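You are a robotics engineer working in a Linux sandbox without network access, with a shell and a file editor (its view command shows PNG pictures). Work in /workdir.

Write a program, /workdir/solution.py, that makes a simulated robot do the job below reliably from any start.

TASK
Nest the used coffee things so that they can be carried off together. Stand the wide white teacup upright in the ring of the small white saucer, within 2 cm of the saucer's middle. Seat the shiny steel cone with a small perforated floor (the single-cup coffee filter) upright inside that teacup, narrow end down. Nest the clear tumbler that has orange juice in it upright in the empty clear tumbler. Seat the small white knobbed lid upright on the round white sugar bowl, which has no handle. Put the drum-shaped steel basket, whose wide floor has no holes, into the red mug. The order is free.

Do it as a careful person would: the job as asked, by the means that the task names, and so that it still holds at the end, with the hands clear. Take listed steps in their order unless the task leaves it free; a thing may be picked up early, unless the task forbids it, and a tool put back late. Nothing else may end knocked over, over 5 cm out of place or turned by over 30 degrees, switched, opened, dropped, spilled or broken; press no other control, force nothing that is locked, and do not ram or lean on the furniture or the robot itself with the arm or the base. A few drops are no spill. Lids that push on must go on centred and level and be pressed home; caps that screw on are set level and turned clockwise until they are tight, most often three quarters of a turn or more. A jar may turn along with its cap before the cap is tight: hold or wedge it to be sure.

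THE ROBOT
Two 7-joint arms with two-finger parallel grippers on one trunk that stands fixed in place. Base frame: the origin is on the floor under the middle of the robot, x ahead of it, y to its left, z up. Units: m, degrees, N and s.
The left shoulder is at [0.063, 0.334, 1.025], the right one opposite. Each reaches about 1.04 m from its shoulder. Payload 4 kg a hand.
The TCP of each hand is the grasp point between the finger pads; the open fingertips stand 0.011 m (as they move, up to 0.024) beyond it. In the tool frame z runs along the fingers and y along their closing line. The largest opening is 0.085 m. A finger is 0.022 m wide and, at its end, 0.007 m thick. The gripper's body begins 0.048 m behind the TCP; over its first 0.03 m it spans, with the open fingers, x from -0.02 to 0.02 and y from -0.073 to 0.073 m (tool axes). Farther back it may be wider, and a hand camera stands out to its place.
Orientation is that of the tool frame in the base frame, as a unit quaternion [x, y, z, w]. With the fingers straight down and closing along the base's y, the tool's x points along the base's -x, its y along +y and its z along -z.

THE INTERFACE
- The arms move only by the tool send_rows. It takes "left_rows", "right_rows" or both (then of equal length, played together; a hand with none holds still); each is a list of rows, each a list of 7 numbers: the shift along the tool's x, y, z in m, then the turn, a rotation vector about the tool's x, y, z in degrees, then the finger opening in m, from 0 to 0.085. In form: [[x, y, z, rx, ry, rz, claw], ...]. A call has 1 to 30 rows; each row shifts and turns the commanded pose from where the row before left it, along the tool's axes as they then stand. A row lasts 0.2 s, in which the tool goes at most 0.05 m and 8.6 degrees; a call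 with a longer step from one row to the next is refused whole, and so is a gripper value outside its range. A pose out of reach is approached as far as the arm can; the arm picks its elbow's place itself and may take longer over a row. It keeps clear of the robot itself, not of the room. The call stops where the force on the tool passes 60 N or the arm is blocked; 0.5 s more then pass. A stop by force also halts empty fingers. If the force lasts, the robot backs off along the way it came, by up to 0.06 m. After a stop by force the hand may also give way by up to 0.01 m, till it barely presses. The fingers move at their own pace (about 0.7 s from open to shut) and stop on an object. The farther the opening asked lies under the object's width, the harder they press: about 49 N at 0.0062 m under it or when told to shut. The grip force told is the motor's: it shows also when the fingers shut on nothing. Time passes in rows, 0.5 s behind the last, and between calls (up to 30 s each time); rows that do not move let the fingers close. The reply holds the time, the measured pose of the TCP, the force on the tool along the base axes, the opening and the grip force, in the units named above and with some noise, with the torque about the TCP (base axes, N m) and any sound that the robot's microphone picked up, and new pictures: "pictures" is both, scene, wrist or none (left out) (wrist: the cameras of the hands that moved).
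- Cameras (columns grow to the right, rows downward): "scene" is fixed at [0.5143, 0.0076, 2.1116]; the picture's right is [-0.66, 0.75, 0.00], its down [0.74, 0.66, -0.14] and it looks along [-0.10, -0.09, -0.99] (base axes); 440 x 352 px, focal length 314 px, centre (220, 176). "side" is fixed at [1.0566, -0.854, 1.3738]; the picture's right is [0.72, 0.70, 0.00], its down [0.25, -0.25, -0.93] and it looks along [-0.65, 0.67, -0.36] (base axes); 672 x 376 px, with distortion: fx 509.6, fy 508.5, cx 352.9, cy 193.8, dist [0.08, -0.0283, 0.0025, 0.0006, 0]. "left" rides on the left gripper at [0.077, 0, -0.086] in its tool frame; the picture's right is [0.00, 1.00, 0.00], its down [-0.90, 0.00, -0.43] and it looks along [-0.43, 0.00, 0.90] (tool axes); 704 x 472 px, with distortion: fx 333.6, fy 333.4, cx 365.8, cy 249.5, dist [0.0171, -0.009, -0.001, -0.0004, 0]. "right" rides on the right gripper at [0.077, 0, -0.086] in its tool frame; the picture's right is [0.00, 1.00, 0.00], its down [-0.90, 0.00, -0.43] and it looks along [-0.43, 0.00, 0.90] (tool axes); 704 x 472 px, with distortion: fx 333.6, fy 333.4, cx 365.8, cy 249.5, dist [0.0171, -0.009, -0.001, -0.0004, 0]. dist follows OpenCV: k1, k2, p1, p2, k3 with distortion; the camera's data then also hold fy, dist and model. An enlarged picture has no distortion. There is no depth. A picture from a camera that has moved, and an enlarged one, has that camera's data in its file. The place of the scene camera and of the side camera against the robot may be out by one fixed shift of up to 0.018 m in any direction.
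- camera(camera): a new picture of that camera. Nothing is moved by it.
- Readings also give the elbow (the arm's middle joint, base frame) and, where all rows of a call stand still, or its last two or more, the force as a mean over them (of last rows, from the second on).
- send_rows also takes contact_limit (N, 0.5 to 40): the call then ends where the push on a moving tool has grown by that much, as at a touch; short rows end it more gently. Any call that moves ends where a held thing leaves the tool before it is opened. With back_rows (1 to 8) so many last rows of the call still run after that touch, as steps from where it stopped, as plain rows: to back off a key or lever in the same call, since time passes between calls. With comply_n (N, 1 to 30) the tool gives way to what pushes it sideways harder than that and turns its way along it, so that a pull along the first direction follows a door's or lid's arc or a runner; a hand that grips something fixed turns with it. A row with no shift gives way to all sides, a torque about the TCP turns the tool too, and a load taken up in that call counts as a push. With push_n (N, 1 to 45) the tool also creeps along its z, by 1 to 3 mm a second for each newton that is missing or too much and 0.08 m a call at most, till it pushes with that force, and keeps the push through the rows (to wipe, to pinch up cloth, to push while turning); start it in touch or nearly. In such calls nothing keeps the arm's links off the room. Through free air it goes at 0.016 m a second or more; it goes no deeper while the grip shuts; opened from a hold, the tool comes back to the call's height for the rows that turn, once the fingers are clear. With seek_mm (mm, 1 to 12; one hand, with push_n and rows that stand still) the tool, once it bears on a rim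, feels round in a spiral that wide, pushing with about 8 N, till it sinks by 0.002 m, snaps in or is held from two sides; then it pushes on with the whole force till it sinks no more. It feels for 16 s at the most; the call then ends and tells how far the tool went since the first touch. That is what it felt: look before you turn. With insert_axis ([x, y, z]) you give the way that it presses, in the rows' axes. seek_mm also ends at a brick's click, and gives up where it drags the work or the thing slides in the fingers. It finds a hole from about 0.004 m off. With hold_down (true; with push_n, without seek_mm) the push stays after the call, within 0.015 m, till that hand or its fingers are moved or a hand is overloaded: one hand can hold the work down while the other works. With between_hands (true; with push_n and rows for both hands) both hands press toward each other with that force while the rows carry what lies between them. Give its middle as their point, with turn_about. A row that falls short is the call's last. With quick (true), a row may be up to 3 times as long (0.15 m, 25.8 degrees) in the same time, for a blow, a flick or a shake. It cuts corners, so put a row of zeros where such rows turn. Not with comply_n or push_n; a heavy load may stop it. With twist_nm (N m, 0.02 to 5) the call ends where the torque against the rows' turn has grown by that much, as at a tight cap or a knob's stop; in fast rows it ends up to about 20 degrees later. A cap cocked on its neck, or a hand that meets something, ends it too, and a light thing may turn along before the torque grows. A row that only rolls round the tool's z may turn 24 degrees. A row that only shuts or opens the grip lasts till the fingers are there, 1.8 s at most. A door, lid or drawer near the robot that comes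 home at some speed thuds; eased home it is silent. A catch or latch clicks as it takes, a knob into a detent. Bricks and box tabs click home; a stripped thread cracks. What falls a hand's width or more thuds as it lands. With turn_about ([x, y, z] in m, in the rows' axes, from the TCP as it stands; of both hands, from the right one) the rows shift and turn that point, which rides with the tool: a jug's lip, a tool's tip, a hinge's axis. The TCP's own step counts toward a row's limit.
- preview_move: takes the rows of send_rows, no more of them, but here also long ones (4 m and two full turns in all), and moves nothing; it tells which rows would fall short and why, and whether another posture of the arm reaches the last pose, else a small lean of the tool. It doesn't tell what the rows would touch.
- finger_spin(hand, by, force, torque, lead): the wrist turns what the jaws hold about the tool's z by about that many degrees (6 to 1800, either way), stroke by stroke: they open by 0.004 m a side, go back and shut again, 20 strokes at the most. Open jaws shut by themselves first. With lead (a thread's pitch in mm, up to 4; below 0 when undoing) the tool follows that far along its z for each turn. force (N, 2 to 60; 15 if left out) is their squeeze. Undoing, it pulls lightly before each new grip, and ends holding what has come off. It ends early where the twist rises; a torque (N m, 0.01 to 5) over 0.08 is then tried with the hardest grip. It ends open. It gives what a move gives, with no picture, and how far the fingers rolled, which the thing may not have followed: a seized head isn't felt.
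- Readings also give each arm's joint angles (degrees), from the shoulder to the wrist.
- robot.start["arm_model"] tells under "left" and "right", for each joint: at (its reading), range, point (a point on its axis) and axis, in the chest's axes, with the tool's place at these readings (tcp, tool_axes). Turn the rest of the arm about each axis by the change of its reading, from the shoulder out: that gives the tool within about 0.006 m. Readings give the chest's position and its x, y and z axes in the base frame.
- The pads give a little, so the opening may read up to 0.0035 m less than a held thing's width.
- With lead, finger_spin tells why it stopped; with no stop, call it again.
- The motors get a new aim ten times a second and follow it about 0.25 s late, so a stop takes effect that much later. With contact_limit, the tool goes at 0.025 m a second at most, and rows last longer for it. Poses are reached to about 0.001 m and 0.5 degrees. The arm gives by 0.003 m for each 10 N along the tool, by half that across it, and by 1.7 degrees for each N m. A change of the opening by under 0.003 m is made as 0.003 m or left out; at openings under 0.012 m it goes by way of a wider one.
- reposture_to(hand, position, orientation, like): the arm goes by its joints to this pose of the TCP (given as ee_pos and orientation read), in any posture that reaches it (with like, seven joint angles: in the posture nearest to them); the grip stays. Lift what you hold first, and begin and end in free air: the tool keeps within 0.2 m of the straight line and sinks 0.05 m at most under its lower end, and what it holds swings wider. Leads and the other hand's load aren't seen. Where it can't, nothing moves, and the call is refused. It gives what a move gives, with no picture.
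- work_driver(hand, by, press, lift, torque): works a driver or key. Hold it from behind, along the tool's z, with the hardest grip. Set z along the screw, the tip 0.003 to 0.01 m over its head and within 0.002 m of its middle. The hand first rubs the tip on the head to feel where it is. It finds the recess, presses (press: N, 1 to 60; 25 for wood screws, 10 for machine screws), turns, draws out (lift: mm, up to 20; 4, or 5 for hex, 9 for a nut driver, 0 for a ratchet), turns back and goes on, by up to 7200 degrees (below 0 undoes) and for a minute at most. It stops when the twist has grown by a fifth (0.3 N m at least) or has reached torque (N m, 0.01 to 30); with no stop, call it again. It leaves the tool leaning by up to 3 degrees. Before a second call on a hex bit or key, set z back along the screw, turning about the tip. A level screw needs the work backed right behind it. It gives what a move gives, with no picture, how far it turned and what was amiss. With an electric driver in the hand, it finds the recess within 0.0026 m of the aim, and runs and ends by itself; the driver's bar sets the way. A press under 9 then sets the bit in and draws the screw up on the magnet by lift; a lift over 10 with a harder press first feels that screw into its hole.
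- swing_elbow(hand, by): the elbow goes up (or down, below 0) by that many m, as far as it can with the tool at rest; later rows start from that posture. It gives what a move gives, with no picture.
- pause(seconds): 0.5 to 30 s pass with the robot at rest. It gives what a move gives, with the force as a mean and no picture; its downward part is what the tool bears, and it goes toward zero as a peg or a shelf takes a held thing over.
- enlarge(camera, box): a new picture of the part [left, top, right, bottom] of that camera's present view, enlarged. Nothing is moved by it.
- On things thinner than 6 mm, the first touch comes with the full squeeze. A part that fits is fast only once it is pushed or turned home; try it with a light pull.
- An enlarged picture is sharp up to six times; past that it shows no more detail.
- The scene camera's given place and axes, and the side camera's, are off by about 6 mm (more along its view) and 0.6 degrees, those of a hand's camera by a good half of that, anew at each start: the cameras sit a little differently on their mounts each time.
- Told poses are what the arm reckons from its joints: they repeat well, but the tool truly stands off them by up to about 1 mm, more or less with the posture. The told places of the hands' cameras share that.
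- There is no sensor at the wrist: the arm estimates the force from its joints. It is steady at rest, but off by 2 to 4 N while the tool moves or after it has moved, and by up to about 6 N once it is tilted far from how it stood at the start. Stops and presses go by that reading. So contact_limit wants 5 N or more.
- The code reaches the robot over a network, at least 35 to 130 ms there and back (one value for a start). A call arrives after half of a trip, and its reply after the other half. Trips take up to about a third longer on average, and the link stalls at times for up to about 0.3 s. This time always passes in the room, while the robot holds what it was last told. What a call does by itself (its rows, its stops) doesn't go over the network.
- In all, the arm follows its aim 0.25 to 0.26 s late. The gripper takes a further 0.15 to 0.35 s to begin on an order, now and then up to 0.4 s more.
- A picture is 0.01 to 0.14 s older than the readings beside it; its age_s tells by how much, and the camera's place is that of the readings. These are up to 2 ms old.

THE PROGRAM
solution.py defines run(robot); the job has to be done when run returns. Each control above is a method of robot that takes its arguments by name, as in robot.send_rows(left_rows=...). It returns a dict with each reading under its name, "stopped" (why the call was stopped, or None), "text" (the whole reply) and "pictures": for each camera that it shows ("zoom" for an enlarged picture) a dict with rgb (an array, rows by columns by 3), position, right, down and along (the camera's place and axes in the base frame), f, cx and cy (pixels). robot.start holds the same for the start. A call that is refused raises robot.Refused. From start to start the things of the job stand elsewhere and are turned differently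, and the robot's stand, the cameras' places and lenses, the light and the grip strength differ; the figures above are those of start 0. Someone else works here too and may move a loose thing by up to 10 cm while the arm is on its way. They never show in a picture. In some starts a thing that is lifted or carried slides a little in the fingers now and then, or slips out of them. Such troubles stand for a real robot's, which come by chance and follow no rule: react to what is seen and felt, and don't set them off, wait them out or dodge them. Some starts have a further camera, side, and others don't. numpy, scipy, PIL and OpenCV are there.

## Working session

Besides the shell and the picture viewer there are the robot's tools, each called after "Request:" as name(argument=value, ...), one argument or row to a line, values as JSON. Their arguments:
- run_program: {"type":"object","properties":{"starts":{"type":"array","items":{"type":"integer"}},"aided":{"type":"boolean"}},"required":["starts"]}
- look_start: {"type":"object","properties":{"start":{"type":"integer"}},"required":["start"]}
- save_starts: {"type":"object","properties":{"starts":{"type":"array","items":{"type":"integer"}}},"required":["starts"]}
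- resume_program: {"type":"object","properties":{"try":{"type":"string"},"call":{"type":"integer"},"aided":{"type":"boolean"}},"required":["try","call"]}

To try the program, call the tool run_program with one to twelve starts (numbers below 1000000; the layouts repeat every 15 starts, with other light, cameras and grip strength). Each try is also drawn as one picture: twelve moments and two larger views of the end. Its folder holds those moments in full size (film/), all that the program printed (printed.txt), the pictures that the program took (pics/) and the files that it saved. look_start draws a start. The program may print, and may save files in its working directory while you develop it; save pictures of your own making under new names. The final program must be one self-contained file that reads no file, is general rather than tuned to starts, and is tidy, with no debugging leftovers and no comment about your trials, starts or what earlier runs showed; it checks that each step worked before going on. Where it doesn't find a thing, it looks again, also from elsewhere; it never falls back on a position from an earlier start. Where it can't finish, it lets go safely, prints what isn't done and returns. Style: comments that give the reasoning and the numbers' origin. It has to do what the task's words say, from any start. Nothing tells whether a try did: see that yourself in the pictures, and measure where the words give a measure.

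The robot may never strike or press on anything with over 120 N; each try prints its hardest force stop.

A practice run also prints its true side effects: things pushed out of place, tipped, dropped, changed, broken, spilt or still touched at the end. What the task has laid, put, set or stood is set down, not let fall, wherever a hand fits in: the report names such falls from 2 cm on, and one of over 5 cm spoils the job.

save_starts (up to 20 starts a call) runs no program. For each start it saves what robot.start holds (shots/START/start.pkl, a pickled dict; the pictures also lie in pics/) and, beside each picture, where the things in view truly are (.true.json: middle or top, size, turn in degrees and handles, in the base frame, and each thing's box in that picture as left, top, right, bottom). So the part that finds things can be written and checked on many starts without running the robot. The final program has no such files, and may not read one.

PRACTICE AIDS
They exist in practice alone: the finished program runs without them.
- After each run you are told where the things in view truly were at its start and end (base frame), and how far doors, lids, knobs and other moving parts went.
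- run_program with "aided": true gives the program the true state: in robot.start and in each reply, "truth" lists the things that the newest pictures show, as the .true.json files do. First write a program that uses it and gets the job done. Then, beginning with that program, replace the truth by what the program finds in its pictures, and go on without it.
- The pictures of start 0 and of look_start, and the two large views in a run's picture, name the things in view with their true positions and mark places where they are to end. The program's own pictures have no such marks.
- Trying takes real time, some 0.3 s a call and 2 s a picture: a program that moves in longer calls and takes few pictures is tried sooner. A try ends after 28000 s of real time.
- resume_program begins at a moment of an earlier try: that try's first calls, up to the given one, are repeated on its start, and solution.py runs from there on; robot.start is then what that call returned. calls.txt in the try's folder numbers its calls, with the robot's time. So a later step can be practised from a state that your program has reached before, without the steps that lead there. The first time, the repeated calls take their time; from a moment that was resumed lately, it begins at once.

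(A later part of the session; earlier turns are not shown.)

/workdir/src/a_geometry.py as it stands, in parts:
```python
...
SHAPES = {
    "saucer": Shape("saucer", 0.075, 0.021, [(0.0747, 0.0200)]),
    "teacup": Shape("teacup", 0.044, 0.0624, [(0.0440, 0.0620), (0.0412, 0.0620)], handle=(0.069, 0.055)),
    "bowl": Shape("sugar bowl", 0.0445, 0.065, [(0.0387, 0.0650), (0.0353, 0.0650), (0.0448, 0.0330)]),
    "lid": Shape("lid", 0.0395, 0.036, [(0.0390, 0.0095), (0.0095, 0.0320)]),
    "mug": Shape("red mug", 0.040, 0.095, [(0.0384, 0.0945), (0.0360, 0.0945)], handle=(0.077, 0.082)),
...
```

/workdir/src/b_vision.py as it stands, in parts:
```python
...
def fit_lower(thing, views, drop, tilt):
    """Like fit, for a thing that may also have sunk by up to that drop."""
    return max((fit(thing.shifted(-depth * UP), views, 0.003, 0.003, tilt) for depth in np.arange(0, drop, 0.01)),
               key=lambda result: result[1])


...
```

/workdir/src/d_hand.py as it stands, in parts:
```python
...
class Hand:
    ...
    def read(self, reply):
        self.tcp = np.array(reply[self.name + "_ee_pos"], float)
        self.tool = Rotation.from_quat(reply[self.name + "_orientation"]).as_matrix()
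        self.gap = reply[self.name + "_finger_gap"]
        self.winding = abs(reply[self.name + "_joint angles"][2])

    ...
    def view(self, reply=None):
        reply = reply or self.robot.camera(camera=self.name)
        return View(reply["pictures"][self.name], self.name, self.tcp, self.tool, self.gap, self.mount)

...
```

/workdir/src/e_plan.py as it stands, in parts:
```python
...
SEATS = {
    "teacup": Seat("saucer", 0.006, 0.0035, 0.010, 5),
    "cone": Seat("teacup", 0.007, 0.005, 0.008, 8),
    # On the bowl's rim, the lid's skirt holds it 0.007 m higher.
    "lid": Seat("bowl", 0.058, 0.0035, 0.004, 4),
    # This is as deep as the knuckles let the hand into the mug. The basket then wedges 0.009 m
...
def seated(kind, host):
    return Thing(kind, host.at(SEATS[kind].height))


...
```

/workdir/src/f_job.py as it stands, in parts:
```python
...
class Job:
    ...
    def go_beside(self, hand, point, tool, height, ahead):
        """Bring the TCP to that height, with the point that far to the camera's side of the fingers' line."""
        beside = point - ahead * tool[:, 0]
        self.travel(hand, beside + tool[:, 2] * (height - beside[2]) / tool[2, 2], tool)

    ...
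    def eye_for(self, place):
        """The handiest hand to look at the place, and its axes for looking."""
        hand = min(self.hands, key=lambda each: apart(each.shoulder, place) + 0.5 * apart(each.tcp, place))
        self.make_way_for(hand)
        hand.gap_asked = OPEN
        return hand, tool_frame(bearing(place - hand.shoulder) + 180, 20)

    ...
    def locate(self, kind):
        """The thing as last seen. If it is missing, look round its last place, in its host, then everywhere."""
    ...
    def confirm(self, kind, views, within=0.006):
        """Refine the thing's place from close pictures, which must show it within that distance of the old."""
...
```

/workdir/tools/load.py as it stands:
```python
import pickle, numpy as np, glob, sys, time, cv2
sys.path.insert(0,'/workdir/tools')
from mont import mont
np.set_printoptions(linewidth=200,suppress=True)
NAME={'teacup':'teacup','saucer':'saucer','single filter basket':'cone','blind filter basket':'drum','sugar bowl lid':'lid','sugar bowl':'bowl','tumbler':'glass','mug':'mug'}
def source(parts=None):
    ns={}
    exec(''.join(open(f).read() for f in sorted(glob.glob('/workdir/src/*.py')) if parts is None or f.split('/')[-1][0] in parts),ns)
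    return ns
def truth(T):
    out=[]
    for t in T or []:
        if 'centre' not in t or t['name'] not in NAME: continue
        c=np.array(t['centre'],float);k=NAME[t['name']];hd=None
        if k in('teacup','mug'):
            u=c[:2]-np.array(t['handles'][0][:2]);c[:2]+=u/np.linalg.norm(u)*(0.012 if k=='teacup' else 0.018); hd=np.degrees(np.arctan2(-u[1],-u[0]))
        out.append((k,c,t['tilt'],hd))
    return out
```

```bash
cd /workdir; cat src/f_job.py; cat tools/build.sh tools/harness.py tools/lg.sh
```

```text
# ---------------------------------------------------------------------------------------------
# The job
# ---------------------------------------------------------------------------------------------

# The left hand's poses for the survey (x, y, z, yaw, pitch); the right hand takes their mirror
# images. They show each place in reach two to five times. The differing yaws and pitches are what
# separates a camera's mounting error from the counter's height.
SURVEY = [(0.50, 0.08, 1.24, 120, 30), (0.55, 0.07, 1.24, 180, 22), (0.48, 0.28, 1.20, 180, 0),
          (0.42, 0.38, 1.22, 215, 45), (0.48, 0.52, 1.24, 145, 20), (0.46, 0.54, 1.24, 225, 15),
          (0.48, 0.52, 1.24, 270, 22)]
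PARK = (0.38, 0.56, 1.22, 215, 0)  # out of the other arm's way and over the tallest stack
WORKSPACE = ((0.55, 0.0), (0.32, 0.85))  # middle and half size of what the arms reach
HOVER = 0.09  # from this far over its grip, a thing shows whole past the fingers
SHIFTED = 0.10  # how far the other worker may have moved a thing
# Lid, basket and tumbler have about 0.002 m of play in their hosts. If a second look still leads
# onto the rim, the looks themselves are off, and the aim goes round by half of that play.
NUDGES = 0.001 * np.array([[0, 0, 0], [0, 0, 0], [1, 0, 0], [-1, 0, 0], [0, 1, 0], [0, -1, 0]])


class Job:
    def __init__(self, robot):
        self.robot = robot
        self.hands = [Hand(robot, name) for name in SHOULDERS]
        self.counter = None
        self.things = {}  # each kind where it was last seen
        self.missing = set(SHAPES)  # kinds that have to be looked for before they are used
        self.given_up = set()  # kinds that were looked for everywhere in vain
        self.done = set()  # kinds that were seen to sit in their hosts

    # -- what is known

    def riders(self, kind):
        """The kind itself and all that sits in or on it."""
        return {kind}.union(*(self.riders(rider) for rider in self.done if SEATS[rider].host == kind))

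    def others(self, *kinds):
        left_out = set().union(*map(self.riders, kinds))
        return [thing for kind, thing in self.things.items() if kind not in left_out]

    def note(self, thing):
        self.things[thing.kind] = thing
        self.missing.discard(thing.kind)

    def doubt(self, kind, why):
        """Give up the step: the thing and all on it have to be found anew."""
        unsure = self.riders(kind)
        self.missing |= unsure
        self.done -= unsure
        raise Setback(f"the {SHAPES[kind].label} {why}")

    # -- getting about

    def safe_height(self, hand, goal):
        """The TCP's height at which hand and load pass over all that is, or may now be, near the way."""
        load, way = hand.load, np.linspace(hand.tcp, goal, 20)
        # Hand and load reach 0.07 m to the side; they hang by up to 0.024 m or the load's height.
        tops = [thing.top[2] for thing in (self.others(load.kind) if load else self.others())
                if apart(way, thing.foot).min() < thing.shape.radius + 0.07 + SHIFTED]
        hang = max(0.024, hand.tcp[2] - load.foot[2]) if load else 0.024
        return max(tops + [self.counter or 0.0]) + hang + 0.015

    def rise(self, hand, goal):
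        """Go straight up, if need be, to the safe height for the way to the goal; returns that height."""
        height = self.safe_height(hand, goal)
        if hand.tcp[2] < height - 0.005:
            hand.move(np.r_[hand.tcp[:2], height], step=0.03)
        return height

    def travel(self, hand, tcp, tool):
        """Go to the point, or to the safe height over it."""
        hand.move(np.r_[tcp[:2], max(tcp[2], self.rise(hand, tcp))], tool)

    def go_mirrored(self, hand, pose, shift=(0.0, 0.0, 0.0)):
        x, y, z, yaw, pitch = pose
        self.travel(hand, np.array([x, hand.side * y, z]) + shift, tool_frame(hand.side * yaw, pitch))

    def go_beside(self, hand, point, tool, height, ahead):
        """Bring the TCP to that height, with the point that far to the camera's side of the fingers' line."""
        beside = point - ahead * tool[:, 0]
        self.travel(hand, beside + tool[:, 2] * (height - beside[2]) / tool[2, 2], tool)

    def park(self, hand):
        if np.linalg.norm(hand.tcp * [1, hand.side, 1] - PARK[:3]) > 0.02:
            self.go_mirrored(hand, PARK)
        if hand.winding > 20:
            hand.unwind()

    def make_way_for(self, hand):
        """Park the other hand, and this one too if its arm has to be unwound."""
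        for each in self.hands:
            if each is not hand or hand.winding > 50:
                self.park(each)

    def eye_for(self, place):
        """The handiest hand to look at the place, and its axes for looking."""
        hand = min(self.hands, key=lambda each: apart(each.shoulder, place) + 0.5 * apart(each.tcp, place))
        self.make_way_for(hand)
        hand.gap_asked = OPEN
        return hand, tool_frame(bearing(place - hand.shoulder) + 180, 20)

    # -- looking

    def survey(self, shift=(0.0, 0.0, 0.0), views=()):
        """Look over the whole counter with both hands, for all that is missing."""
        views = list(views)
        for hand in self.hands:
            self.make_way_for(hand)
            hand.gap_asked = OPEN
            for pose in SURVEY:
                # A picture from short of its pose is as good: it carries the camera's place.
                with suppress(Setback):
                    self.go_mirrored(hand, pose, shift)
                views.append(hand.view())
        if self.counter is None:
            calibration = calibrate(views)
            if calibration is None:
                return
            mounts, self.counter = calibration
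            for hand in self.hands:
                hand.mount = mounts[hand.name]
            for view in views:
                view.set_mount(mounts[view.hand])
        for kind in SHAPES:
            if kind in self.missing:
                self.pick_out(kind, views, *WORKSPACE)

    def pick_out(self, kind, views, middle, reach):
        known = [other for other in self.others(kind) if other.kind not in self.missing]
        thing = search(kind, views, self.counter, middle, reach, known)
        if thing:
            self.note(thing)

    def look_around(self, kind):
        """Look for a thing from three places over where it last was."""
        last = np.r_[self.things[kind].foot[:2], self.counter + 0.05]
        hand, tool = self.eye_for(last)
        views = []
        for ahead, aside in ((0.15, 0.04), (0.07, -0.04), (0.01, 0.04)):
            self.go_beside(hand, last + aside * tool[:, 1], tool, self.counter + 0.24, ahead)
            views.append(hand.view())
        self.pick_out(kind, views, last[:2], (SHIFTED + 0.05,) * 2)

    def locate(self, kind):
        """The thing as last seen. If it is missing, look round its last place, in its host, then everywhere."""
        if kind not in self.given_up:
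            if kind in self.missing and kind in self.things:
                self.look_around(kind)
                if kind in self.missing and kind in SEATS:
                    self.inspect(kind)
            for shift in ((-0.04, 0.05, 0.0), (-0.02, -0.05, -0.02)):
                if kind in self.missing:
                    self.survey(shift)
        if kind in self.missing:
            self.given_up.add(kind)
            raise Setback(f"the {SHAPES[kind].label} is not to be seen")
        return self.things[kind]

    def confirm(self, kind, views, within=0.006):
        """Refine the thing's place from close pictures, which must show it within that distance of the old."""
        thing, score = fit(self.things[kind], views, 0.003)
        # Fingers hide part of it, and nothing else is taken for it this near, so less evidence will do.
        if not convincing(thing, score, 0.7) or apart(thing.foot, self.things[kind].foot) > within:
            self.doubt(kind, "is not where it was")
        self.note(thing)
        return thing

    def check_load(self, hand):
        """Measure how the load hangs; returns the picture, with the load left out of it."""
        view, load = hand.view(), hand.load
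        grip = GRIPS[load.kind]
        thing, score = fit_lower(load, [view], overlap(load.kind), grip.swing)
        seen = convincing(thing, score, 0.8)
        if not (hand.gap > grip.width - 0.003 if grip.width else seen):
            # The fingers may be inside of it, so they stay narrow till they are up.
            hand.load, hand.gap_asked = None, min(grip.enter, grip.hold)
            self.note(Thing(load.kind, np.r_[load.foot[:2], self.counter]))
            self.doubt(load.kind, "is no longer in the hand")
        if seen:
            hand.load = load = thing
        outline = [(load.shape.radius, 0.0), (load.shape.radius, load.shape.rings[0][1])]
        view.hide(circles(outline, load.foot[None], load.axis[None], 24).reshape(-1, 3))
        return view

    def inspect(self, kind):
        """Look from two places whether the thing sits in its host, and note what is seen."""
        seat = SEATS[kind]
        top = seated(kind, self.locate(seat.host)).top
        hand, tool = self.eye_for(top)
        views = []
        for ahead in (0.04, 0.11):
            self.go_beside(hand, top, tool, top[2] + 0.11, ahead)
            views.append(hand.view())
        goal = seated(kind, self.confirm(seat.host, views))
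        thing, score = fit_lower(goal, views, seat.sink + seat.slack, 5)
        self.done.discard(kind)
        if not convincing(thing, score):
            self.missing.add(kind)
            return
        self.note(thing)
        if (apart(thing.foot, goal.foot) < seat.play and thing.tilt < seat.tilt
                and -seat.sink - seat.slack < thing.foot[2] - goal.foot[2] < seat.slack):
            self.done.add(kind)

    # -- handling

    def take(self, hand, kind, stance):
        grip = GRIPS[kind]
        hand.gap_asked = grip.enter
        tcp, tool = grip_pose(self.things[kind], *stance)
        self.travel(hand, tcp + HOVER * UP, tool)
        # The second look, with the fingertips just over the thing's top, shows that it stands still.
        for height, within in ((HOVER, 0.006), (overlap(kind) + 0.012, 0.003)):
            if np.linalg.norm(tcp + height * UP - hand.tcp) > 0.01:
                hand.move(tcp + height * UP, tool, step=0.03)
            tcp, tool = grip_pose(self.confirm(kind, [hand.view()], within), *stance)
        hand.move(tcp + (overlap(kind) + 0.005) * UP, tool)
        hand.feel(tcp, tool, step=0.004)
        if hand.tcp[2] > tcp[2] + 0.003:
            self.doubt(kind, "was in the fingers' way")
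        hand.fingers(grip.hold)
        if grip.width and abs(hand.gap - grip.width) > 0.003:
            hand.fingers(grip.enter)
            self.doubt(kind, "was not between the fingers")
        hand.load = self.things[kind]

    def lift(self, hand, goal):
        """Raise the load till it is free, then to its way's height, and see each time that the hold is good."""
        kind, hang = hand.load.kind, hand.tcp[2] - hand.load.foot[2]
        free = hand.tcp[2] + 0.02
        for height, step in ((free, 0.008), (max(free, self.safe_height(hand, goal)), 0.03)):
            hand.move(np.r_[hand.tcp[:2], height], step=step)
            self.check_load(hand)
            if hand.tcp[2] - hand.load.foot[2] - hang > max(0.005, overlap(kind) / 3):
                raise Setback(f"the {SHAPES[kind].label} has slid too far in the fingers")

    def lower(self, hand, foot, tool, start, slack):
        """Lower the load from the height start onto that place by feel; returns whether it came to rest there."""
        firm = GRIPS[hand.load.kind].width
        hand.move(*hand.pose_for(np.r_[foot[:2], start], tool), step=0.02)
        # A firm hold feels the seat. A soft one would give, so it just goes to the seat's height.
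        hand.feel(*hand.pose_for(foot - (slack + 0.003 if firm else 0.0) * UP, tool), step=0.002 if firm else 0.004)
        if abs(hand.load.foot[2] - foot[2]) > slack:
            self.check_load(hand)  # it may only have slid in the fingers
        return abs(hand.load.foot[2] - foot[2]) <= slack

    def put(self, hand, tool):
        kind = hand.load.kind
        seat = SEATS[kind]
        for nudge in NUDGES:
            # With the host right under the camera, one picture shows both it and the load, and the
            # camera's own error drops out of the step between them.
            top = self.things[seat.host].top
            self.go_beside(hand, top, tool, hand.pose_for(top + 0.015 * UP, tool)[0][2], CAMERA_IN_TOOL[0] - 0.005)
            host = self.confirm(seat.host, [self.check_load(hand)])
            self.travel(hand, *hand.pose_for(host.top + nudge, tool))
            if self.lower(hand, seated(kind, host).foot + nudge, tool, host.top[2] + 0.007, seat.slack):
                break
        else:
            raise Setback(f"the {SHAPES[kind].label} did not go into its place")
        if kind == "juice":
            hand.bed_in()
        elif not GRIPS[kind].width:
            # A soft hold has felt nothing, so see that the host is still round it.
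            self.confirm(seat.host, [hand.view()])
        self.let_go(hand)

    def let_go(self, hand):
        load = hand.load
        hand.fingers(GRIPS[load.kind].enter)
        hand.load = None
        self.note(load)
        hand.move(hand.tcp + (overlap(load.kind) + 0.01) * UP, step=0.01)

    def put_back(self, hand, stance):
        """Set the load down where it came from or, if the arm cannot get there, where it is."""
        origin = self.things[hand.load.kind]
        tool = grip_pose(origin, *stance)[1]
        self.check_load(hand)
        if apart(hand.load.foot, origin.foot) > 0.02:
            with suppress(Setback):
                self.travel(hand, *hand.pose_for(origin.foot, tool))
            self.check_load(hand)
        foot = np.r_[hand.load.foot[:2], origin.foot[2]]
        self.lower(hand, foot, tool, min(hand.load.foot[2], foot[2] + 0.02), 0.005)
        hand.load = Thing(origin.kind, foot, origin.axis)
        self.let_go(hand)

    def transfer(self, kind):
        host, thing = self.locate(SEATS[kind].host), self.locate(kind)
        if kind in self.done:
            return
        hand, stance, tool = plan(self.hands, thing, host, self.others(kind, host.kind))
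        self.make_way_for(hand)
        try:
            self.take(hand, kind, stance)
            self.lift(hand, host.top)
            self.put(hand, tool)
        finally:
            with suppress(Setback):
                if hand.load:
                    self.put_back(hand, stance)
            self.rise(hand, hand.tcp)
        self.inspect(kind)

    def attempt(self, step, *arguments):
        try:
            step(*arguments)
        except Setback as setback:
            print(f"Setback: {setback}.")

    def work(self):
        self.attempt(self.survey, (0.0, 0.0, 0.0), [hand.view(self.robot.start) for hand in self.hands])
        for _ in range(3):
            for kind, _ in product(SEATS, range(4)):
                if kind not in self.done and not {kind, SEATS[kind].host} & self.given_up:
                    self.attempt(self.transfer, kind)
            # What was done earlier may have been moved since.
            for kind in reversed(SEATS):
                if kind in self.done:
                    self.attempt(self.inspect, kind)
            if all(kind in self.done or {kind, seat.host} & self.given_up for kind, seat in SEATS.items()):
                break
        for hand in self.hands:
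            self.attempt(self.park, hand)


def run(robot):
    job = Job(robot)
    job.work()
    for kind, seat in SEATS.items():
        if kind not in job.done:
            print(f"Not done: the {SHAPES[kind].label} is not seated in or on the {SHAPES[seat.host].label}.")
#!/bin/sh
cd /workdir; cat src/*.py > solution.py
[ "$1" = dev ] && cat tools/harness.py >> solution.py
python -c "import ast;ast.parse(open('/workdir/solution.py').read())" && wc -l solution.py


# ======================= development harness =======================
import pickle as _pk, time as _tm, traceback as _tb, builtins as _bi, sys as _sys
_NAME={'teacup':'teacup','saucer':'saucer','single filter basket':'cone','blind filter basket':'drum','sugar bowl lid':'lid','sugar bowl':'bowl','tumbler':'glass','mug':'mug'}
_S={'truth':[],'t':0,'views':[],'known':{},'n':0,'fits':[]}
_LOG=open('log.txt','w')
def _log(*a): _LOG.write(f"[{_S['n']} {_S['t']:.1f}] "+' '.join(map(str,a))+'\n'); _LOG.flush()
def print(*a): _log('PRINT',*a); _bi.print(*a)
def _r(v,n=1,k=1000): return np.round(np.asarray(v,float)*k,n).tolist()
def _truth(T):
    out=[]
    for t in T or []:
        if 'centre' not in t or t['name'] not in _NAME: continue
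        c=np.array(t['centre'],float);k=_NAME[t['name']]
        if k in('teacup','mug') and t.get('handles'):
            u=c[:2]-np.array(t['handles'][0][:2]);c[:2]+=u/np.linalg.norm(u)*(0.012 if k=='teacup' else 0.018)
        out.append((k,c,t['tilt'],t['foot_top_z']))
    return out
def _true(kind,p):
    L=[t for t in _S['truth'] if t[0]==kind.replace('juice','glass')]
    return min(L,key=lambda t:np.linalg.norm(t[1]-p)) if L else None
class _Robot:
    def __init__(s,r): s.r=r; s.start=r.start; s.Refused=r.Refused; _S['truth']=_truth(r.start.get('truth')); _S['raw']=r.start.get('truth')
    def __getattr__(s,name):
        def call(**k):
            try: rep=getattr(s.r,name)(**k)
            except s.Refused as e: _log('REFUSED',name,str(e)[:200]); raise
            _S['n']+=1; _S['t']=rep.get('t',_S['t'])
            old=_S['truth']; _S['truth']=_truth(rep.get('truth')); _S['raw']=rep.get('truth')
            if name=='send_rows':
                h='left' if 'left_rows' in k else 'right'; rows=k[h+'_rows']; p=np.array(rep[h+'_ee_pos'])
                who=_sys._getframe(2).f_code.co_name+'<'+_sys._getframe(3).f_code.co_name
                ch=''
                for t in _S['truth']:
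                    o=[q for q in old if q[0]==t[0]]
                    if o and min(np.linalg.norm(q[1]-t[1])+abs(q[2]-t[2])*0.001 for q in o)>0.0019: ch+=f" *{t[0]} {t[1].round(3).tolist()} tilt {t[2]} foot {t[3][0]}"
                extra=[l for l in rep['text'].split('\n') if 'sound' in l.lower() or 'heard' in l.lower()]
                _log(f"  {h[0]} {who} n={len(rows)} p={p.round(4).tolist()} gap={rep[h+'_finger_gap']} gf={rep[h+'_gripper_force']} F={rep[h+'_contact_force']} j={[int(a) for a in rep[h+'_joint angles']]}",('STOP '+rep['stopped'][:150]) if rep['stopped'] else '',ch,*extra)
            elif name=='reposture_to': _log('REPOSTURE',k['hand'],rep[k['hand']+'_joint angles'],rep['stopped'])
            return rep
        return call
_view0=Hand.view
def _view(s,reply=None):
    reply=reply or s.robot.camera(camera=s.name)
    v=_view0(s,reply); v.idx=len(_S['views'])
    _S['views'].append(dict(pic=reply['pictures'][s.name],hand=s.name,tcp=s.tcp,tool=s.tool,gap=s.gap,truth=_S['raw'],carried=s.carried,call=_S['n'],who=_sys._getframe(1).f_code.co_name+'<'+_sys._getframe(2).f_code.co_name))
    return v
Hand.view=_view
def _wrap(f0):
    def g(thing,views,*a,**k):
        r,sc=f0(thing,views,*a,**k); who=_sys._getframe(1).f_code.co_name; up=_sys._getframe(2).f_code.co_name
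        if who not in ('search','<genexpr>'):
            c=r.at(r.shape.height/2); t=_true(r.kind,c)
            _S['fits'].append(dict(who=who,up=up,kind=r.kind,views=[v.idx for v in views],foot0=thing.foot,axis0=thing.axis,foot=r.foot,axis=r.axis,score=sc,args=a,err=None if t is None else c-t[1],true_tilt=None if t is None else t[2]))
            _log(f"fit {who}<{up} {r.kind} v{[v.idx for v in views]} score {sc:.2f} moved {_r(c-thing.at(r.shape.height/2))} tilt {r.tilt:.1f}",'' if t is None else f"| err {_r(c-t[1])} true tilt {t[2]}")
        return r,sc
    return g
fit=_wrap(fit); fit_lower=_wrap(fit_lower)
_lower0=Job.lower
def _lower(s,hand,foot,*a):
    r=_lower0(s,hand,foot,*a); _log('LOWER',hand.load.kind,_sys._getframe(1).f_code.co_name,r,_r(hand.load.foot-foot)); return r
Job.lower=_lower
_search0=search
def search(kind,views,*a):
    r=_search0(kind,views,*a)
    if r is None: _log('search',kind,'NONE',[v.idx for v in views])
    else:
        c=r.at(r.shape.height/2); t=_true(kind,c); _log('search',kind,r.foot.round(4).tolist(),r.handle,'' if t is None else f"err {_r(c-t[1])}")
    return r
_plan0=plan
def plan(hands,thing,*a):
    r=_plan0(hands,thing,*a); _log('PLAN',thing.kind,r[0].name,*r[1],r[0].angles(a[0].foot,r[2]).round()); return r
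_run0=run
def run(robot):
    _j0=Job.__init__
    def _j(s,r): _j0(s,r); _S['job']=s
    Job.__init__=_j
    try: _run0(_Robot(robot))
    except Exception: _log(_tb.format_exc()); _bi.print(_tb.format_exc()[-600:])
    finally:
        j=_S['job']; _log('END',sorted(j.done),j.counter)
        _pk.dump(dict(views=_S['views'],fits=_S['fits'],mounts={h.name:h.mount for h in j.hands},counter=j.counter),open('dev.pkl','wb'))
#!/bin/sh
# usage: lg.sh run from to
awk -v a=$2 -v b=$3 '{n=substr($1,2)+0; if(n>=a&&n<=b)print}' runs/$1/log.txt | sed 's/STOP stopped in row \([0-9]*\) ([a-z]* hand): \(.\{0,28\}\)[^*]*/STOP \1 \2 /; s/, /,/g; s/gap=/g/; s/   */ /g' | cut -c1-${4:-190}
```

```bash
cd /workdir; cat tools/data.py; ls runs | tail -30; ls view | tail
```

```text
import sys; sys.path.insert(0,'/workdir/tools')
from load import *
def runs(pat='runs/01[01]_*'):
    for run in sorted(glob.glob('/workdir/'+pat)):
        yield run.split('/')[-1], pickle.load(open(run+'/dev.pkl','rb'))
def mkview(ns,D,i):
    v=D['views'][i]
    return ns['View'](v['pic'],v['hand'],v['tcp'],v['tool'],v['gap'],D['mounts'][v['hand']])
def true_of(D,i,kind,near):
    L=[t for t in truth(D['views'][i]['truth']) if t[0]==kind.replace('juice','glass')]
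    return min(L,key=lambda t:np.linalg.norm(t[1]-near)) if L else None
def crop(ns,view,things,size=0.055,px=240,colors=((0,255,0),(255,0,0),(0,0,255))):
    t=things[0]; c=view.project(t.at(t.shape.height*0.7)[None])[0]; d=np.linalg.norm(view.place-t.top); h=size/d*333
    k=px/(2*h); M=np.array([[k,0,px/2-k*c[0]],[0,k,px/2-k*c[1]]])
    im=cv2.warpAffine(view.rgb,M,(px,px),flags=cv2.INTER_CUBIC)
    for t,col in zip(things,colors):
        if col is None: continue
        P=view.project(ns['circles'](t.shape.rings,t.foot[None],t.axis[None],24))[0].reshape(-1,2)@M[:,:2].T+M[:,2]
        for p in P: cv2.circle(im,(int(round(p[0])),int(round(p[1]))),1,col,-1)
    return im
def save(ims,cols,name):
    while len(ims)%cols: ims.append(np.zeros_like(ims[0]))
    cv2.imwrite('/workdir/view/'+name,np.vstack([np.hstack(ims[i:i+cols]) for i in range(0,len(ims),cols)])[...,::-1])
009_start22
009_start23
009_start24
009_start25
009_start27
009_start28
009_start29
010_start30
010_start31
011_start32
011_start33
011_start34
011_start35
011_start36
011_start37
011_start38
011_start39
011_start40
011_start41
011_start42
011_start43
012_start42
013_start45
013_start46
013_start47
013_start48
013_start49
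013_start50
013_start51
013_start52
b.png
cal0.pkl
cal9.pkl
drum.png
emap.png
ex1_obl_z.png
ex1_side.png
ex1_top_z.png
insp.png
j.png
```

```bash
cd /workdir; python - <<'E'
p='src/f_job.py'; s=open(p).read()
old=s[s.index("        seat = SEATS[kind]\n        top = seated(kind, self.locate(seat.host)).top"):s.index("        thing, score = fit_lower(goal, views, seat.sink")]
new='''        seat = SEATS[kind]
        host = self.locate(seat.host)
        top = seated(kind, host).top
        hand, tool = self.eye_for(top)
        views = []
        for ahead in (0.04, 0.11):
            self.go_beside(hand, top, tool, top[2] + 0.11, ahead)
            views.append(hand.view())
        # The lid and the upper tumbler cover the rims by which their hosts are known.
        if SHAPES[kind].radius < host.shape.rings[0][0]:
            host = self.confirm(seat.host, views)
        goal = seated(kind, host)
'''
s=s.replace(old,new); open(p,'w').write(s)
E
tools/build.sh dev
```

```text
1085 solution.py
```

Request:
run_program(
  starts=[33,35,37,39,40,42],
  aided=true,
)

```text
start 33: the program ran to its end; ended at 286 s after 185 calls; force stops 0; side effects: none; picture: runs/014_start33/film.png
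truly, at the start (base frame, m): teacup middle [0.549, 0.385, 0.941], turned -90.0 degrees; saucer middle [0.572, 0.196, 0.92], turned -179.0 degrees; single filter basket middle [0.436, 0.122, 0.923], turned 163.0 degrees; teacup top [0.549, 0.397, 0.917], turned -90.0 degrees; sugar bowl lid middle [0.441, 0.01, 0.928], turned -55.0 degrees; sugar bowl middle [0.584, 0.03, 0.942], turned -126.0 degrees; tumbler middle [0.433, -0.182, 0.956], turned -66.0 degrees; tumbler middle [0.578, -0.377, 0.956], turned -139.0 degrees; blind filter basket middle [0.587, -0.176, 0.922], turned 151.0 degrees; mug middle [0.445, -0.437, 0.957], turned 103.0 degrees
truly, at the end (base frame, m): teacup middle [0.575, 0.188, 0.947], turned -90.0 degrees; saucer middle [0.572, 0.196, 0.92], turned -179.0 degrees; single filter basket middle [0.574, 0.199, 0.936], turned 164.0 degrees; teacup top [0.575, 0.2, 0.923], turned -90.0 degrees; sugar bowl lid middle [0.584, 0.03, 0.986], turned -55.0 degrees; sugar bowl middle [0.584, 0.03, 0.942], turned -126.0 degrees; tumbler middle [0.578, -0.38, 1.032], turned -81.0 degrees; tumbler middle [0.575, -0.379, 0.956], turned -142.0 degrees; blind filter basket middle [0.449, -0.454, 0.964], turned 135.0 degrees; mug middle [0.445, -0.437, 0.957], turned 103.0 degrees; sponge middle [0.695, -0.62, 0.926]; grinder brush middle [0.677, 0.701, 0.92], turned -88.0 degrees; teaspoon middle [0.695, 0.52, 0.917], turned -87.0 degrees
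truly, parts that move: power button slides from 0 (shut) to 2 (open) mm: -0 at the start, -0 to -0 on the way, -0 at the end; one-cup button slides from 0 (shut) to 2 (open) mm: -0 at the start, -0 to -0 on the way, -0 at the end; two-cup button slides from 0 (shut) to 2 (open) mm: -0 at the start, -0 to -0 on the way, -0 at the end; hot water button slides from 0 (shut) to 2 (open) mm: -0 at the start, -0 to -0 on the way, -0 at the end; grind size dial turns from 0 (shut) to 120 (open) degrees: 60 at the start, 60 to 60 on the way, 60 at the end; kitchen scale tare button slides from 0 (shut) to 2 (open) mm: -0 at the start, -0 to -0 on the way, -0 at the end; steam knob turns from 0 (shut) to 90 (open) degrees: 0 at the start, 0 to 0 on the way, 0 at the end; steam wand turns from 0 (shut) to 38 (open) degrees: -0 at the start, -0 to -0 on the way, -0 at the end
Setback: the teacup is not where it was.

start 35: the program ran to its end; ended at 272 s after 177 calls; force stops 0; side effects: none; picture: runs/014_start35/film.png
truly, at the start (base frame, m): teacup middle [0.444, 0.386, 0.941], turned -90.0 degrees; saucer middle [0.578, 0.157, 0.92], turned 5.0 degrees; single filter basket middle [0.432, 0.061, 0.923], turned -26.0 degrees; teacup top [0.444, 0.398, 0.917], turned -90.0 degrees; sugar bowl lid middle [0.46, -0.07, 0.928], turned -90.0 degrees; sugar bowl middle [0.584, -0.018, 0.942], turned -33.0 degrees; tumbler middle [0.519, -0.17, 0.956], turned 5.0 degrees; tumbler middle [0.477, -0.492, 0.956], turned 140.0 degrees; blind filter basket middle [0.626, -0.219, 0.922], turned -3.0 degrees; mug middle [0.55, -0.366, 0.957], turned 9.0 degrees
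truly, at the end (base frame, m): teacup middle [0.573, 0.143, 0.947], turned -108.0 degrees; saucer middle [0.578, 0.157, 0.92], turned 5.0 degrees; single filter basket middle [0.577, 0.153, 0.936], turned -23.0 degrees; teacup top [0.577, 0.154, 0.923], turned -108.0 degrees; sugar bowl lid middle [0.584, -0.018, 0.986], turned -75.0 degrees; sugar bowl middle [0.584, -0.018, 0.942], turned -33.0 degrees; tumbler middle [0.475, -0.492, 1.03], turned -9.0 degrees; tumbler middle [0.475, -0.491, 0.956], turned 140.0 degrees; blind filter basket middle [0.534, -0.371, 0.935], turned 4.0 degrees; mug middle [0.55, -0.366, 0.957], turned 9.0 degrees; grinder brush middle [0.677, 0.651, 0.92], turned -88.0 degrees; sponge middle [0.695, -0.67, 0.926]
truly, parts that move: power button slides from 0 (shut) to 2 (open) mm: -0 at the start, -0 to -0 on the way, -0 at the end; one-cup button slides from 0 (shut) to 2 (open) mm: -0 at the start, -0 to -0 on the way, -0 at the end; two-cup button slides from 0 (shut) to 2 (open) mm: -0 at the start, -0 to -0 on the way, -0 at the end; grind size dial turns from 0 (shut) to 120 (open) degrees: 60 at the start, 60 to 60 on the way, 60 at the end; hot water button slides from 0 (shut) to 2 (open) mm: -0 at the start, -0 to -0 on the way, -0 at the end; grind button slides from 0 (shut) to 2 (open) mm: -0 at the start, -0 to -0 on the way, -0 at the end; kitchen scale tare button slides from 0 (shut) to 2 (open) mm: -0 at the start, -0 to -0 on the way, -0 at the end; steam knob turns from 0 (shut) to 90 (open) degrees: 0 at the start, 0 to 0 on the way, 0 at the end

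start 37: the program ran to its end; ended at 263 s after 175 calls; force stops 0; side effects: none; picture: runs/014_start37/film.png
truly, at the start (base frame, m): teacup middle [0.455, 0.646, 0.941], turned -90.0 degrees; saucer middle [0.654, 0.388, 0.92], turned -172.0 degrees; single filter basket middle [0.602, 0.144, 0.923], turned -81.0 degrees; teacup top [0.455, 0.658, 0.917], turned -90.0 degrees; sugar bowl lid middle [0.436, 0.049, 0.928], turned -126.0 degrees; sugar bowl middle [0.567, 0.027, 0.942], turned 15.0 degrees; tumbler middle [0.46, -0.112, 0.956], turned -144.0 degrees; tumbler middle [0.437, -0.244, 0.956], turned -14.0 degrees; blind filter basket middle [0.609, -0.098, 0.922], turned 114.0 degrees; mug middle [0.506, -0.371, 0.957], turned -30.0 degrees
truly, at the end (base frame, m): teacup middle [0.65, 0.378, 0.947], turned -106.0 degrees; saucer middle [0.654, 0.388, 0.92], turned -172.0 degrees; single filter basket middle [0.653, 0.388, 0.936], turned -66.0 degrees; teacup top [0.653, 0.389, 0.923], turned -106.0 degrees; sugar bowl lid middle [0.567, 0.026, 0.986], turned -127.0 degrees; sugar bowl middle [0.567, 0.027, 0.942], turned 15.0 degrees; tumbler middle [0.437, -0.244, 1.031], turned -159.0 degrees; tumbler middle [0.438, -0.244, 0.956], turned -20.0 degrees; blind filter basket middle [0.493, -0.363, 0.935], turned 132.0 degrees; mug middle [0.506, -0.371, 0.957], turned -30.0 degrees; sponge middle [0.695, -0.57, 0.926]; teaspoon middle [0.695, 0.57, 0.917], turned -87.0 degrees
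truly, parts that move: hot water button slides from 0 (shut) to 2 (open) mm: -0 at the start, -0 to -0 on the way, -0 at the end; grind size dial turns from 0 (shut) to 120 (open) degrees: 60 at the start, 60 to 60 on the way, 60 at the end; steam knob turns from 0 (shut) to 90 (open) degrees: 0 at the start, 0 to 0 on the way, 0 at the end; kitchen scale tare button slides from 0 (shut) to 2 (open) mm: -0 at the start, -0 to -0 on the way, -0 at the end; steam wand turns from 0 (shut) to 38 (open) degrees: -0 at the start, -0 to -0 on the way, -0 at the end

start 39: the program ran to its end; ended at 453 s after 347 calls; force stops 0; side effects: none; picture: runs/014_start39/film.png
truly, at the start (base frame, m): teacup middle [0.631, 0.483, 0.941], turned -90.0 degrees; saucer middle [0.506, 0.295, 0.92], turned 90.0 degrees; single filter basket middle [0.553, 0.086, 0.923], turned 147.0 degrees; teacup top [0.631, 0.495, 0.917], turned -90.0 degrees; sugar bowl lid middle [0.51, -0.02, 0.928], turned -90.0 degrees; sugar bowl middle [0.67, 0.043, 0.942], turned 3.0 degrees; tumbler middle [0.497, -0.129, 0.956], turned 117.0 degrees; tumbler middle [0.524, -0.485, 0.956], turned -161.0 degrees; blind filter basket middle [0.655, -0.145, 0.922], turned 147.0 degrees; mug middle [0.635, -0.333, 0.957], turned 4.0 degrees
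truly, at the end (base frame, m): teacup middle [0.507, 0.283, 0.947], turned -88.0 degrees; saucer middle [0.506, 0.295, 0.92], turned 90.0 degrees; single filter basket middle [0.507, 0.295, 0.936], turned 151.0 degrees; teacup top [0.506, 0.295, 0.923], turned -88.0 degrees; sugar bowl lid middle [0.669, 0.043, 0.986], turned -75.0 degrees; sugar bowl middle [0.67, 0.043, 0.942], turned 3.0 degrees; tumbler middle [0.524, -0.484, 1.03], turned 103.0 degrees; tumbler middle [0.524, -0.485, 0.956], turned -160.0 degrees; blind filter basket middle [0.62, -0.335, 0.965], turned 151.0 degrees; mug middle [0.635, -0.333, 0.957], turned 5.0 degrees
truly, parts that move: power button slides from 0 (shut) to 2 (open) mm: -0 at the start, -0 to -0 on the way, -0 at the end; one-cup button slides from 0 (shut) to 2 (open) mm: -0 at the start, -0 to -0 on the way, -0 at the end; two-cup button slides from 0 (shut) to 2 (open) mm: -0 at the start, -0 to -0 on the way, -0 at the end; hot water button slides from 0 (shut) to 2 (open) mm: -0 at the start, -0 to -0 on the way, -0 at the end; grind size dial turns from 0 (shut) to 120 (open) degrees: 60 at the start, 60 to 60 on the way, 60 at the end; steam knob turns from 0 (shut) to 90 (open) degrees: 0 at the start, 0 to 0 on the way, 0 at the end; kitchen scale tare button slides from 0 (shut) to 2 (open) mm: -0 at the start, -0 to -0 on the way, -0 at the end; steam wand turns from 0 (shut) to 38 (open) degrees: -0 at the start, -0 to -0 on the way, -0 at the end
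Setback: the cone filter is not where it was.
Setback: the drum basket is not where it was.
Setback: the drum basket is not where it was.
Setback: the drum basket was in the fingers' way.
Setback: the drum basket was in the fingers' way.
Setback: the drum basket was in the fingers' way.
Setback: the drum basket was in the fingers' way.
Setback: the drum basket is not where it was.

start 40: the program ran to its end; ended at 292 s after 188 calls; force stops 0; side effects: none; picture: runs/014_start40/film.png
truly, at the start (base frame, m): teacup middle [0.537, 0.575, 0.941], turned -90.0 degrees; saucer middle [0.487, 0.4, 0.92], turned -42.0 degrees; single filter basket middle [0.574, 0.039, 0.923], turned -158.0 degrees; teacup top [0.537, 0.587, 0.917], turned -90.0 degrees; sugar bowl lid middle [0.513, 0.203, 0.928], turned -21.0 degrees; sugar bowl middle [0.609, -0.072, 0.942], turned -97.0 degrees; tumbler middle [0.466, -0.128, 0.956], turned -75.0 degrees; tumbler middle [0.445, -0.403, 0.956], turned -107.0 degrees; blind filter basket middle [0.611, -0.189, 0.922], turned -51.0 degrees; mug middle [0.585, -0.462, 0.957], turned -36.0 degrees
truly, at the end (base frame, m): teacup middle [0.484, 0.39, 0.947], turned -106.0 degrees; saucer middle [0.487, 0.4, 0.92], turned -42.0 degrees; single filter basket middle [0.487, 0.403, 0.936], turned -143.0 degrees; teacup top [0.487, 0.402, 0.923], turned -106.0 degrees; sugar bowl lid middle [0.609, -0.072, 0.986], turned -21.0 degrees; sugar bowl middle [0.609, -0.072, 0.942], turned -97.0 degrees; tumbler middle [0.449, -0.402, 1.033], turned -78.0 degrees; tumbler middle [0.445, -0.404, 0.957], turned -89.0 degrees; blind filter basket middle [0.57, -0.451, 0.964], turned -3.0 degrees; mug middle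 [0.585, -0.462, 0.957], turned -36.0 degrees; sponge middle [0.695, -0.62, 0.926]; grinder brush middle [0.677, 0.701, 0.92], turned -88.0 degrees; teaspoon middle [0.695, 0.52, 0.917], turned -87.0 degrees
truly, parts that move: hot water button slides from 0 (shut) to 2 (open) mm: -0 at the start, -0 to -0 on the way, -0 at the end; grind size dial turns from 0 (shut) to 120 (open) degrees: 60 at the start, 60 to 60 on the way, 60 at the end; steam knob turns from 0 (shut) to 90 (open) degrees: 0 at the start, 0 to 0 on the way, 0 at the end; kitchen scale tare button slides from 0 (shut) to 2 (open) mm: -0 at the start, -0 to -0 on the way, -0 at the end; steam wand turns from 0 (shut) to 38 (open) degrees: -0 at the start, -0 to -0 on the way, -0 at the end; top drawer slides from 0 (shut) to 475 (open) mm: 0 at the start, 0 to 0 on the way, 0 at the end

start 42: the program ran to its end; ended at 277 s after 178 calls; force stops 0; side effects: none; picture: runs/014_start42/film.png
truly, at the start (base frame, m): teacup middle [0.613, 0.372, 0.941], turned -90.0 degrees; saucer middle [0.737, 0.223, 0.92], turned -91.0 degrees; single filter basket middle [0.502, 0.141, 0.923], turned 131.0 degrees; teacup top [0.613, 0.384, 0.917], turned -90.0 degrees; sugar bowl lid middle [0.559, 0.0, 0.928], turned -111.0 degrees; sugar bowl middle [0.672, 0.018, 0.942], turned -179.0 degrees; tumbler middle [0.52, -0.138, 0.956], turned -127.0 degrees; tumbler middle [0.655, -0.394, 0.956], turned 166.0 degrees; blind filter basket middle [0.673, -0.151, 0.922], turned -80.0 degrees; mug middle [0.494, -0.415, 0.957], turned -173.0 degrees
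truly, at the end (base frame, m): teacup middle [0.738, 0.21, 0.947], turned -92.0 degrees; saucer middle [0.737, 0.223, 0.92], turned -91.0 degrees; single filter basket middle [0.738, 0.221, 0.936], turned 130.0 degrees; teacup top [0.738, 0.222, 0.923], turned -92.0 degrees; sugar bowl lid middle [0.673, 0.017, 0.986], turned -111.0 degrees; sugar bowl middle [0.672, 0.018, 0.942], turned -178.0 degrees; tumbler middle [0.652, -0.394, 1.03], turned -150.0 degrees; tumbler middle [0.65, -0.394, 0.956], turned 162.0 degrees; blind filter basket middle [0.515, -0.413, 0.935], turned -96.0 degrees; mug middle [0.494, -0.415, 0.957], turned -173.0 degrees
truly, parts that move: power button slides from 0 (shut) to 2 (open) mm: -0 at the start, -0 to -0 on the way, -0 at the end; one-cup button slides from 0 (shut) to 2 (open) mm: -0 at the start, -0 to -0 on the way, -0 at the end; two-cup button slides from 0 (shut) to 2 (open) mm: -0 at the start, -0 to -0 on the way, -0 at the end; hot water button slides from 0 (shut) to 2 (open) mm: -0 at the start, -0 to -0 on the way, -0 at the end; grind size dial turns from 0 (shut) to 120 (open) degrees: 60 at the start, 60 to 60 on the way, 60 at the end; steam knob turns from 0 (shut) to 90 (open) degrees: 0 at the start, 0 to 0 on the way, 0 at the end; kitchen scale tare button slides from 0 (shut) to 2 (open) mm: -0 at the start, -0 to -0 on the way, -0 at the end; steam wand turns from 0 (shut) to 38 (open) degrees: -0 at the start, -0 to -0 on the way, -0 at the end
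```

```bash
cd /workdir; grep -n "PRINT\|PLAN\|search\|LOWER\|REPOST\|REFUS" runs/014_start39/log.txt | cut -c1-170 | head -70
```

```text
2:[2 8.4] REPOSTURE right [-34.0, 13.3, 3.0, 59.1, -0.8, 108.1, 1.7] None
11:[18 39.1] REPOSTURE left [-34.4, 12.7, 2.4, 59.8, -0.8, 107.4, 1.3] None
19:[32 60.2] search saucer [0.5062, 0.2962, 0.9098] None err [0.2, 1.2, 0.3]
20:[32 60.2] search teacup [0.6313, 0.4958, 0.9098] 270 err [0.3, 0.8, -0.0]
21:[32 60.2] search bowl [0.6702, 0.0437, 0.9098] None err [0.2, 0.7, 0.3]
22:[32 60.2] search lid [0.5101, -0.0192, 0.9098] None err [0.1, 0.8, -0.2]
23:[32 60.2] search mug [0.6172, -0.3333, 0.9098] None err [0.2, 1.1, 0.3]
24:[32 60.2] search juice [0.4968, -0.1273, 0.9098] None err [-0.2, 1.7, -0.2]
25:[32 60.2] search glass [0.5235, -0.4844, 0.9098] None err [-0.5, 0.6, -0.2]
26:[32 60.2] search cone [0.5532, 0.0871, 0.9098] None err [0.2, 1.1, -0.2]
27:[32 60.2] search drum [0.6546, -0.1425, 0.9098] None err [-0.4, 2.5, -0.5]
28:[32 60.2] PLAN teacup left 195 0 1 [195.   0.  -8.]
30:[34 92.7] REPOSTURE right [-34.3, 13.2, 2.3, 59.0, -0.5, 108.2, 1.4] None
48:[50 112.5] LOWER teacup put True [0.1, -0.1, -0.8]
55:[56 118.5] PLAN cone left 165 0 1 [165.   0.  -0.]
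61:[61 124.9] PRINT Setback: the cone filter is not where it was.
65:[67 129.8] search cone [0.5982, 0.1442, 0.9098] None err [0.2, 1.2, -0.2]
66:[67 129.8] PLAN cone left 165 0 1 [165.   0.  -0.]
84:[83 150.9] LOWER cone put True [-0.3, 0.8, -0.2]
93:[91 158.9] PLAN lid left 135 20 1 [150.  20.  -0.]
111:[107 179.3] LOWER lid put True [0.0, -0.9, 0.3]
118:[114 185.8] PLAN drum right 195 0 1 [195.   0.  -0.]
138:[132 210.7] LOWER drum put True [0.7, -0.4, 0.3]
147:[140 217.2] PLAN drum right 195 0 1 [180.   0.  -0.]
153:[145 223.7] PRINT Setback: the drum basket is not where it was.
157:[151 228.8] search drum NONE [53, 54, 55]
162:[155 231.8] PLAN drum right 165 0 1 [165.   0.  -0.]
168:[160 238.3] PRINT Setback: the drum basket is not where it was.
172:[166 244.2] search drum NONE [60, 61, 62]
177:[170 247.1] PLAN drum right 195 0 1 [195.   0.  -0.]
185:[177 256.4] PRINT Setback: the drum basket was in the fingers' way.
186:[177 256.4] PLAN juice right 195 0 1 [180.   0.  -0.]
205:[194 279.0] LOWER juice put False [-1.2, -0.4, 22.1]
213:[200 288.5] LOWER juice put True [0.3, -0.2, 0.8]
240:[232 325.4] search drum NONE [84, 85, 86]
245:[236 328.4] PLAN drum right 180 0 1 [180.   0.  -0.]
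254:[244 338.5] PRINT Setback: the drum basket was in the fingers' way.
258:[250 345.1] search drum NONE [91, 92, 93]
263:[254 348.1] PLAN drum right 195 0 1 [195.   0.  -0.]
272:[262 358.5] PRINT Setback: the drum basket was in the fingers' way.
276:[268 363.6] search drum NONE [98, 99, 100]
281:[272 366.7] PLAN drum right 180 0 1 [180.   0.  -0.]
290:[280 377.2] PRINT Setback: the drum basket was in the fingers' way.
294:[286 382.7] search drum NONE [105, 106, 107]
299:[290 385.9] PLAN drum right 210 0 1 [195.   0.  -0.]
306:[296 394.7] PRINT Setback: the drum basket is not where it was.
311:[302 401.8] REPOSTURE right [-36.0, 13.2, 0.1, 59.0, -0.2, 108.0, 0.9] None
327:[321 422.0] search drum NONE [120, 121, 122]
```

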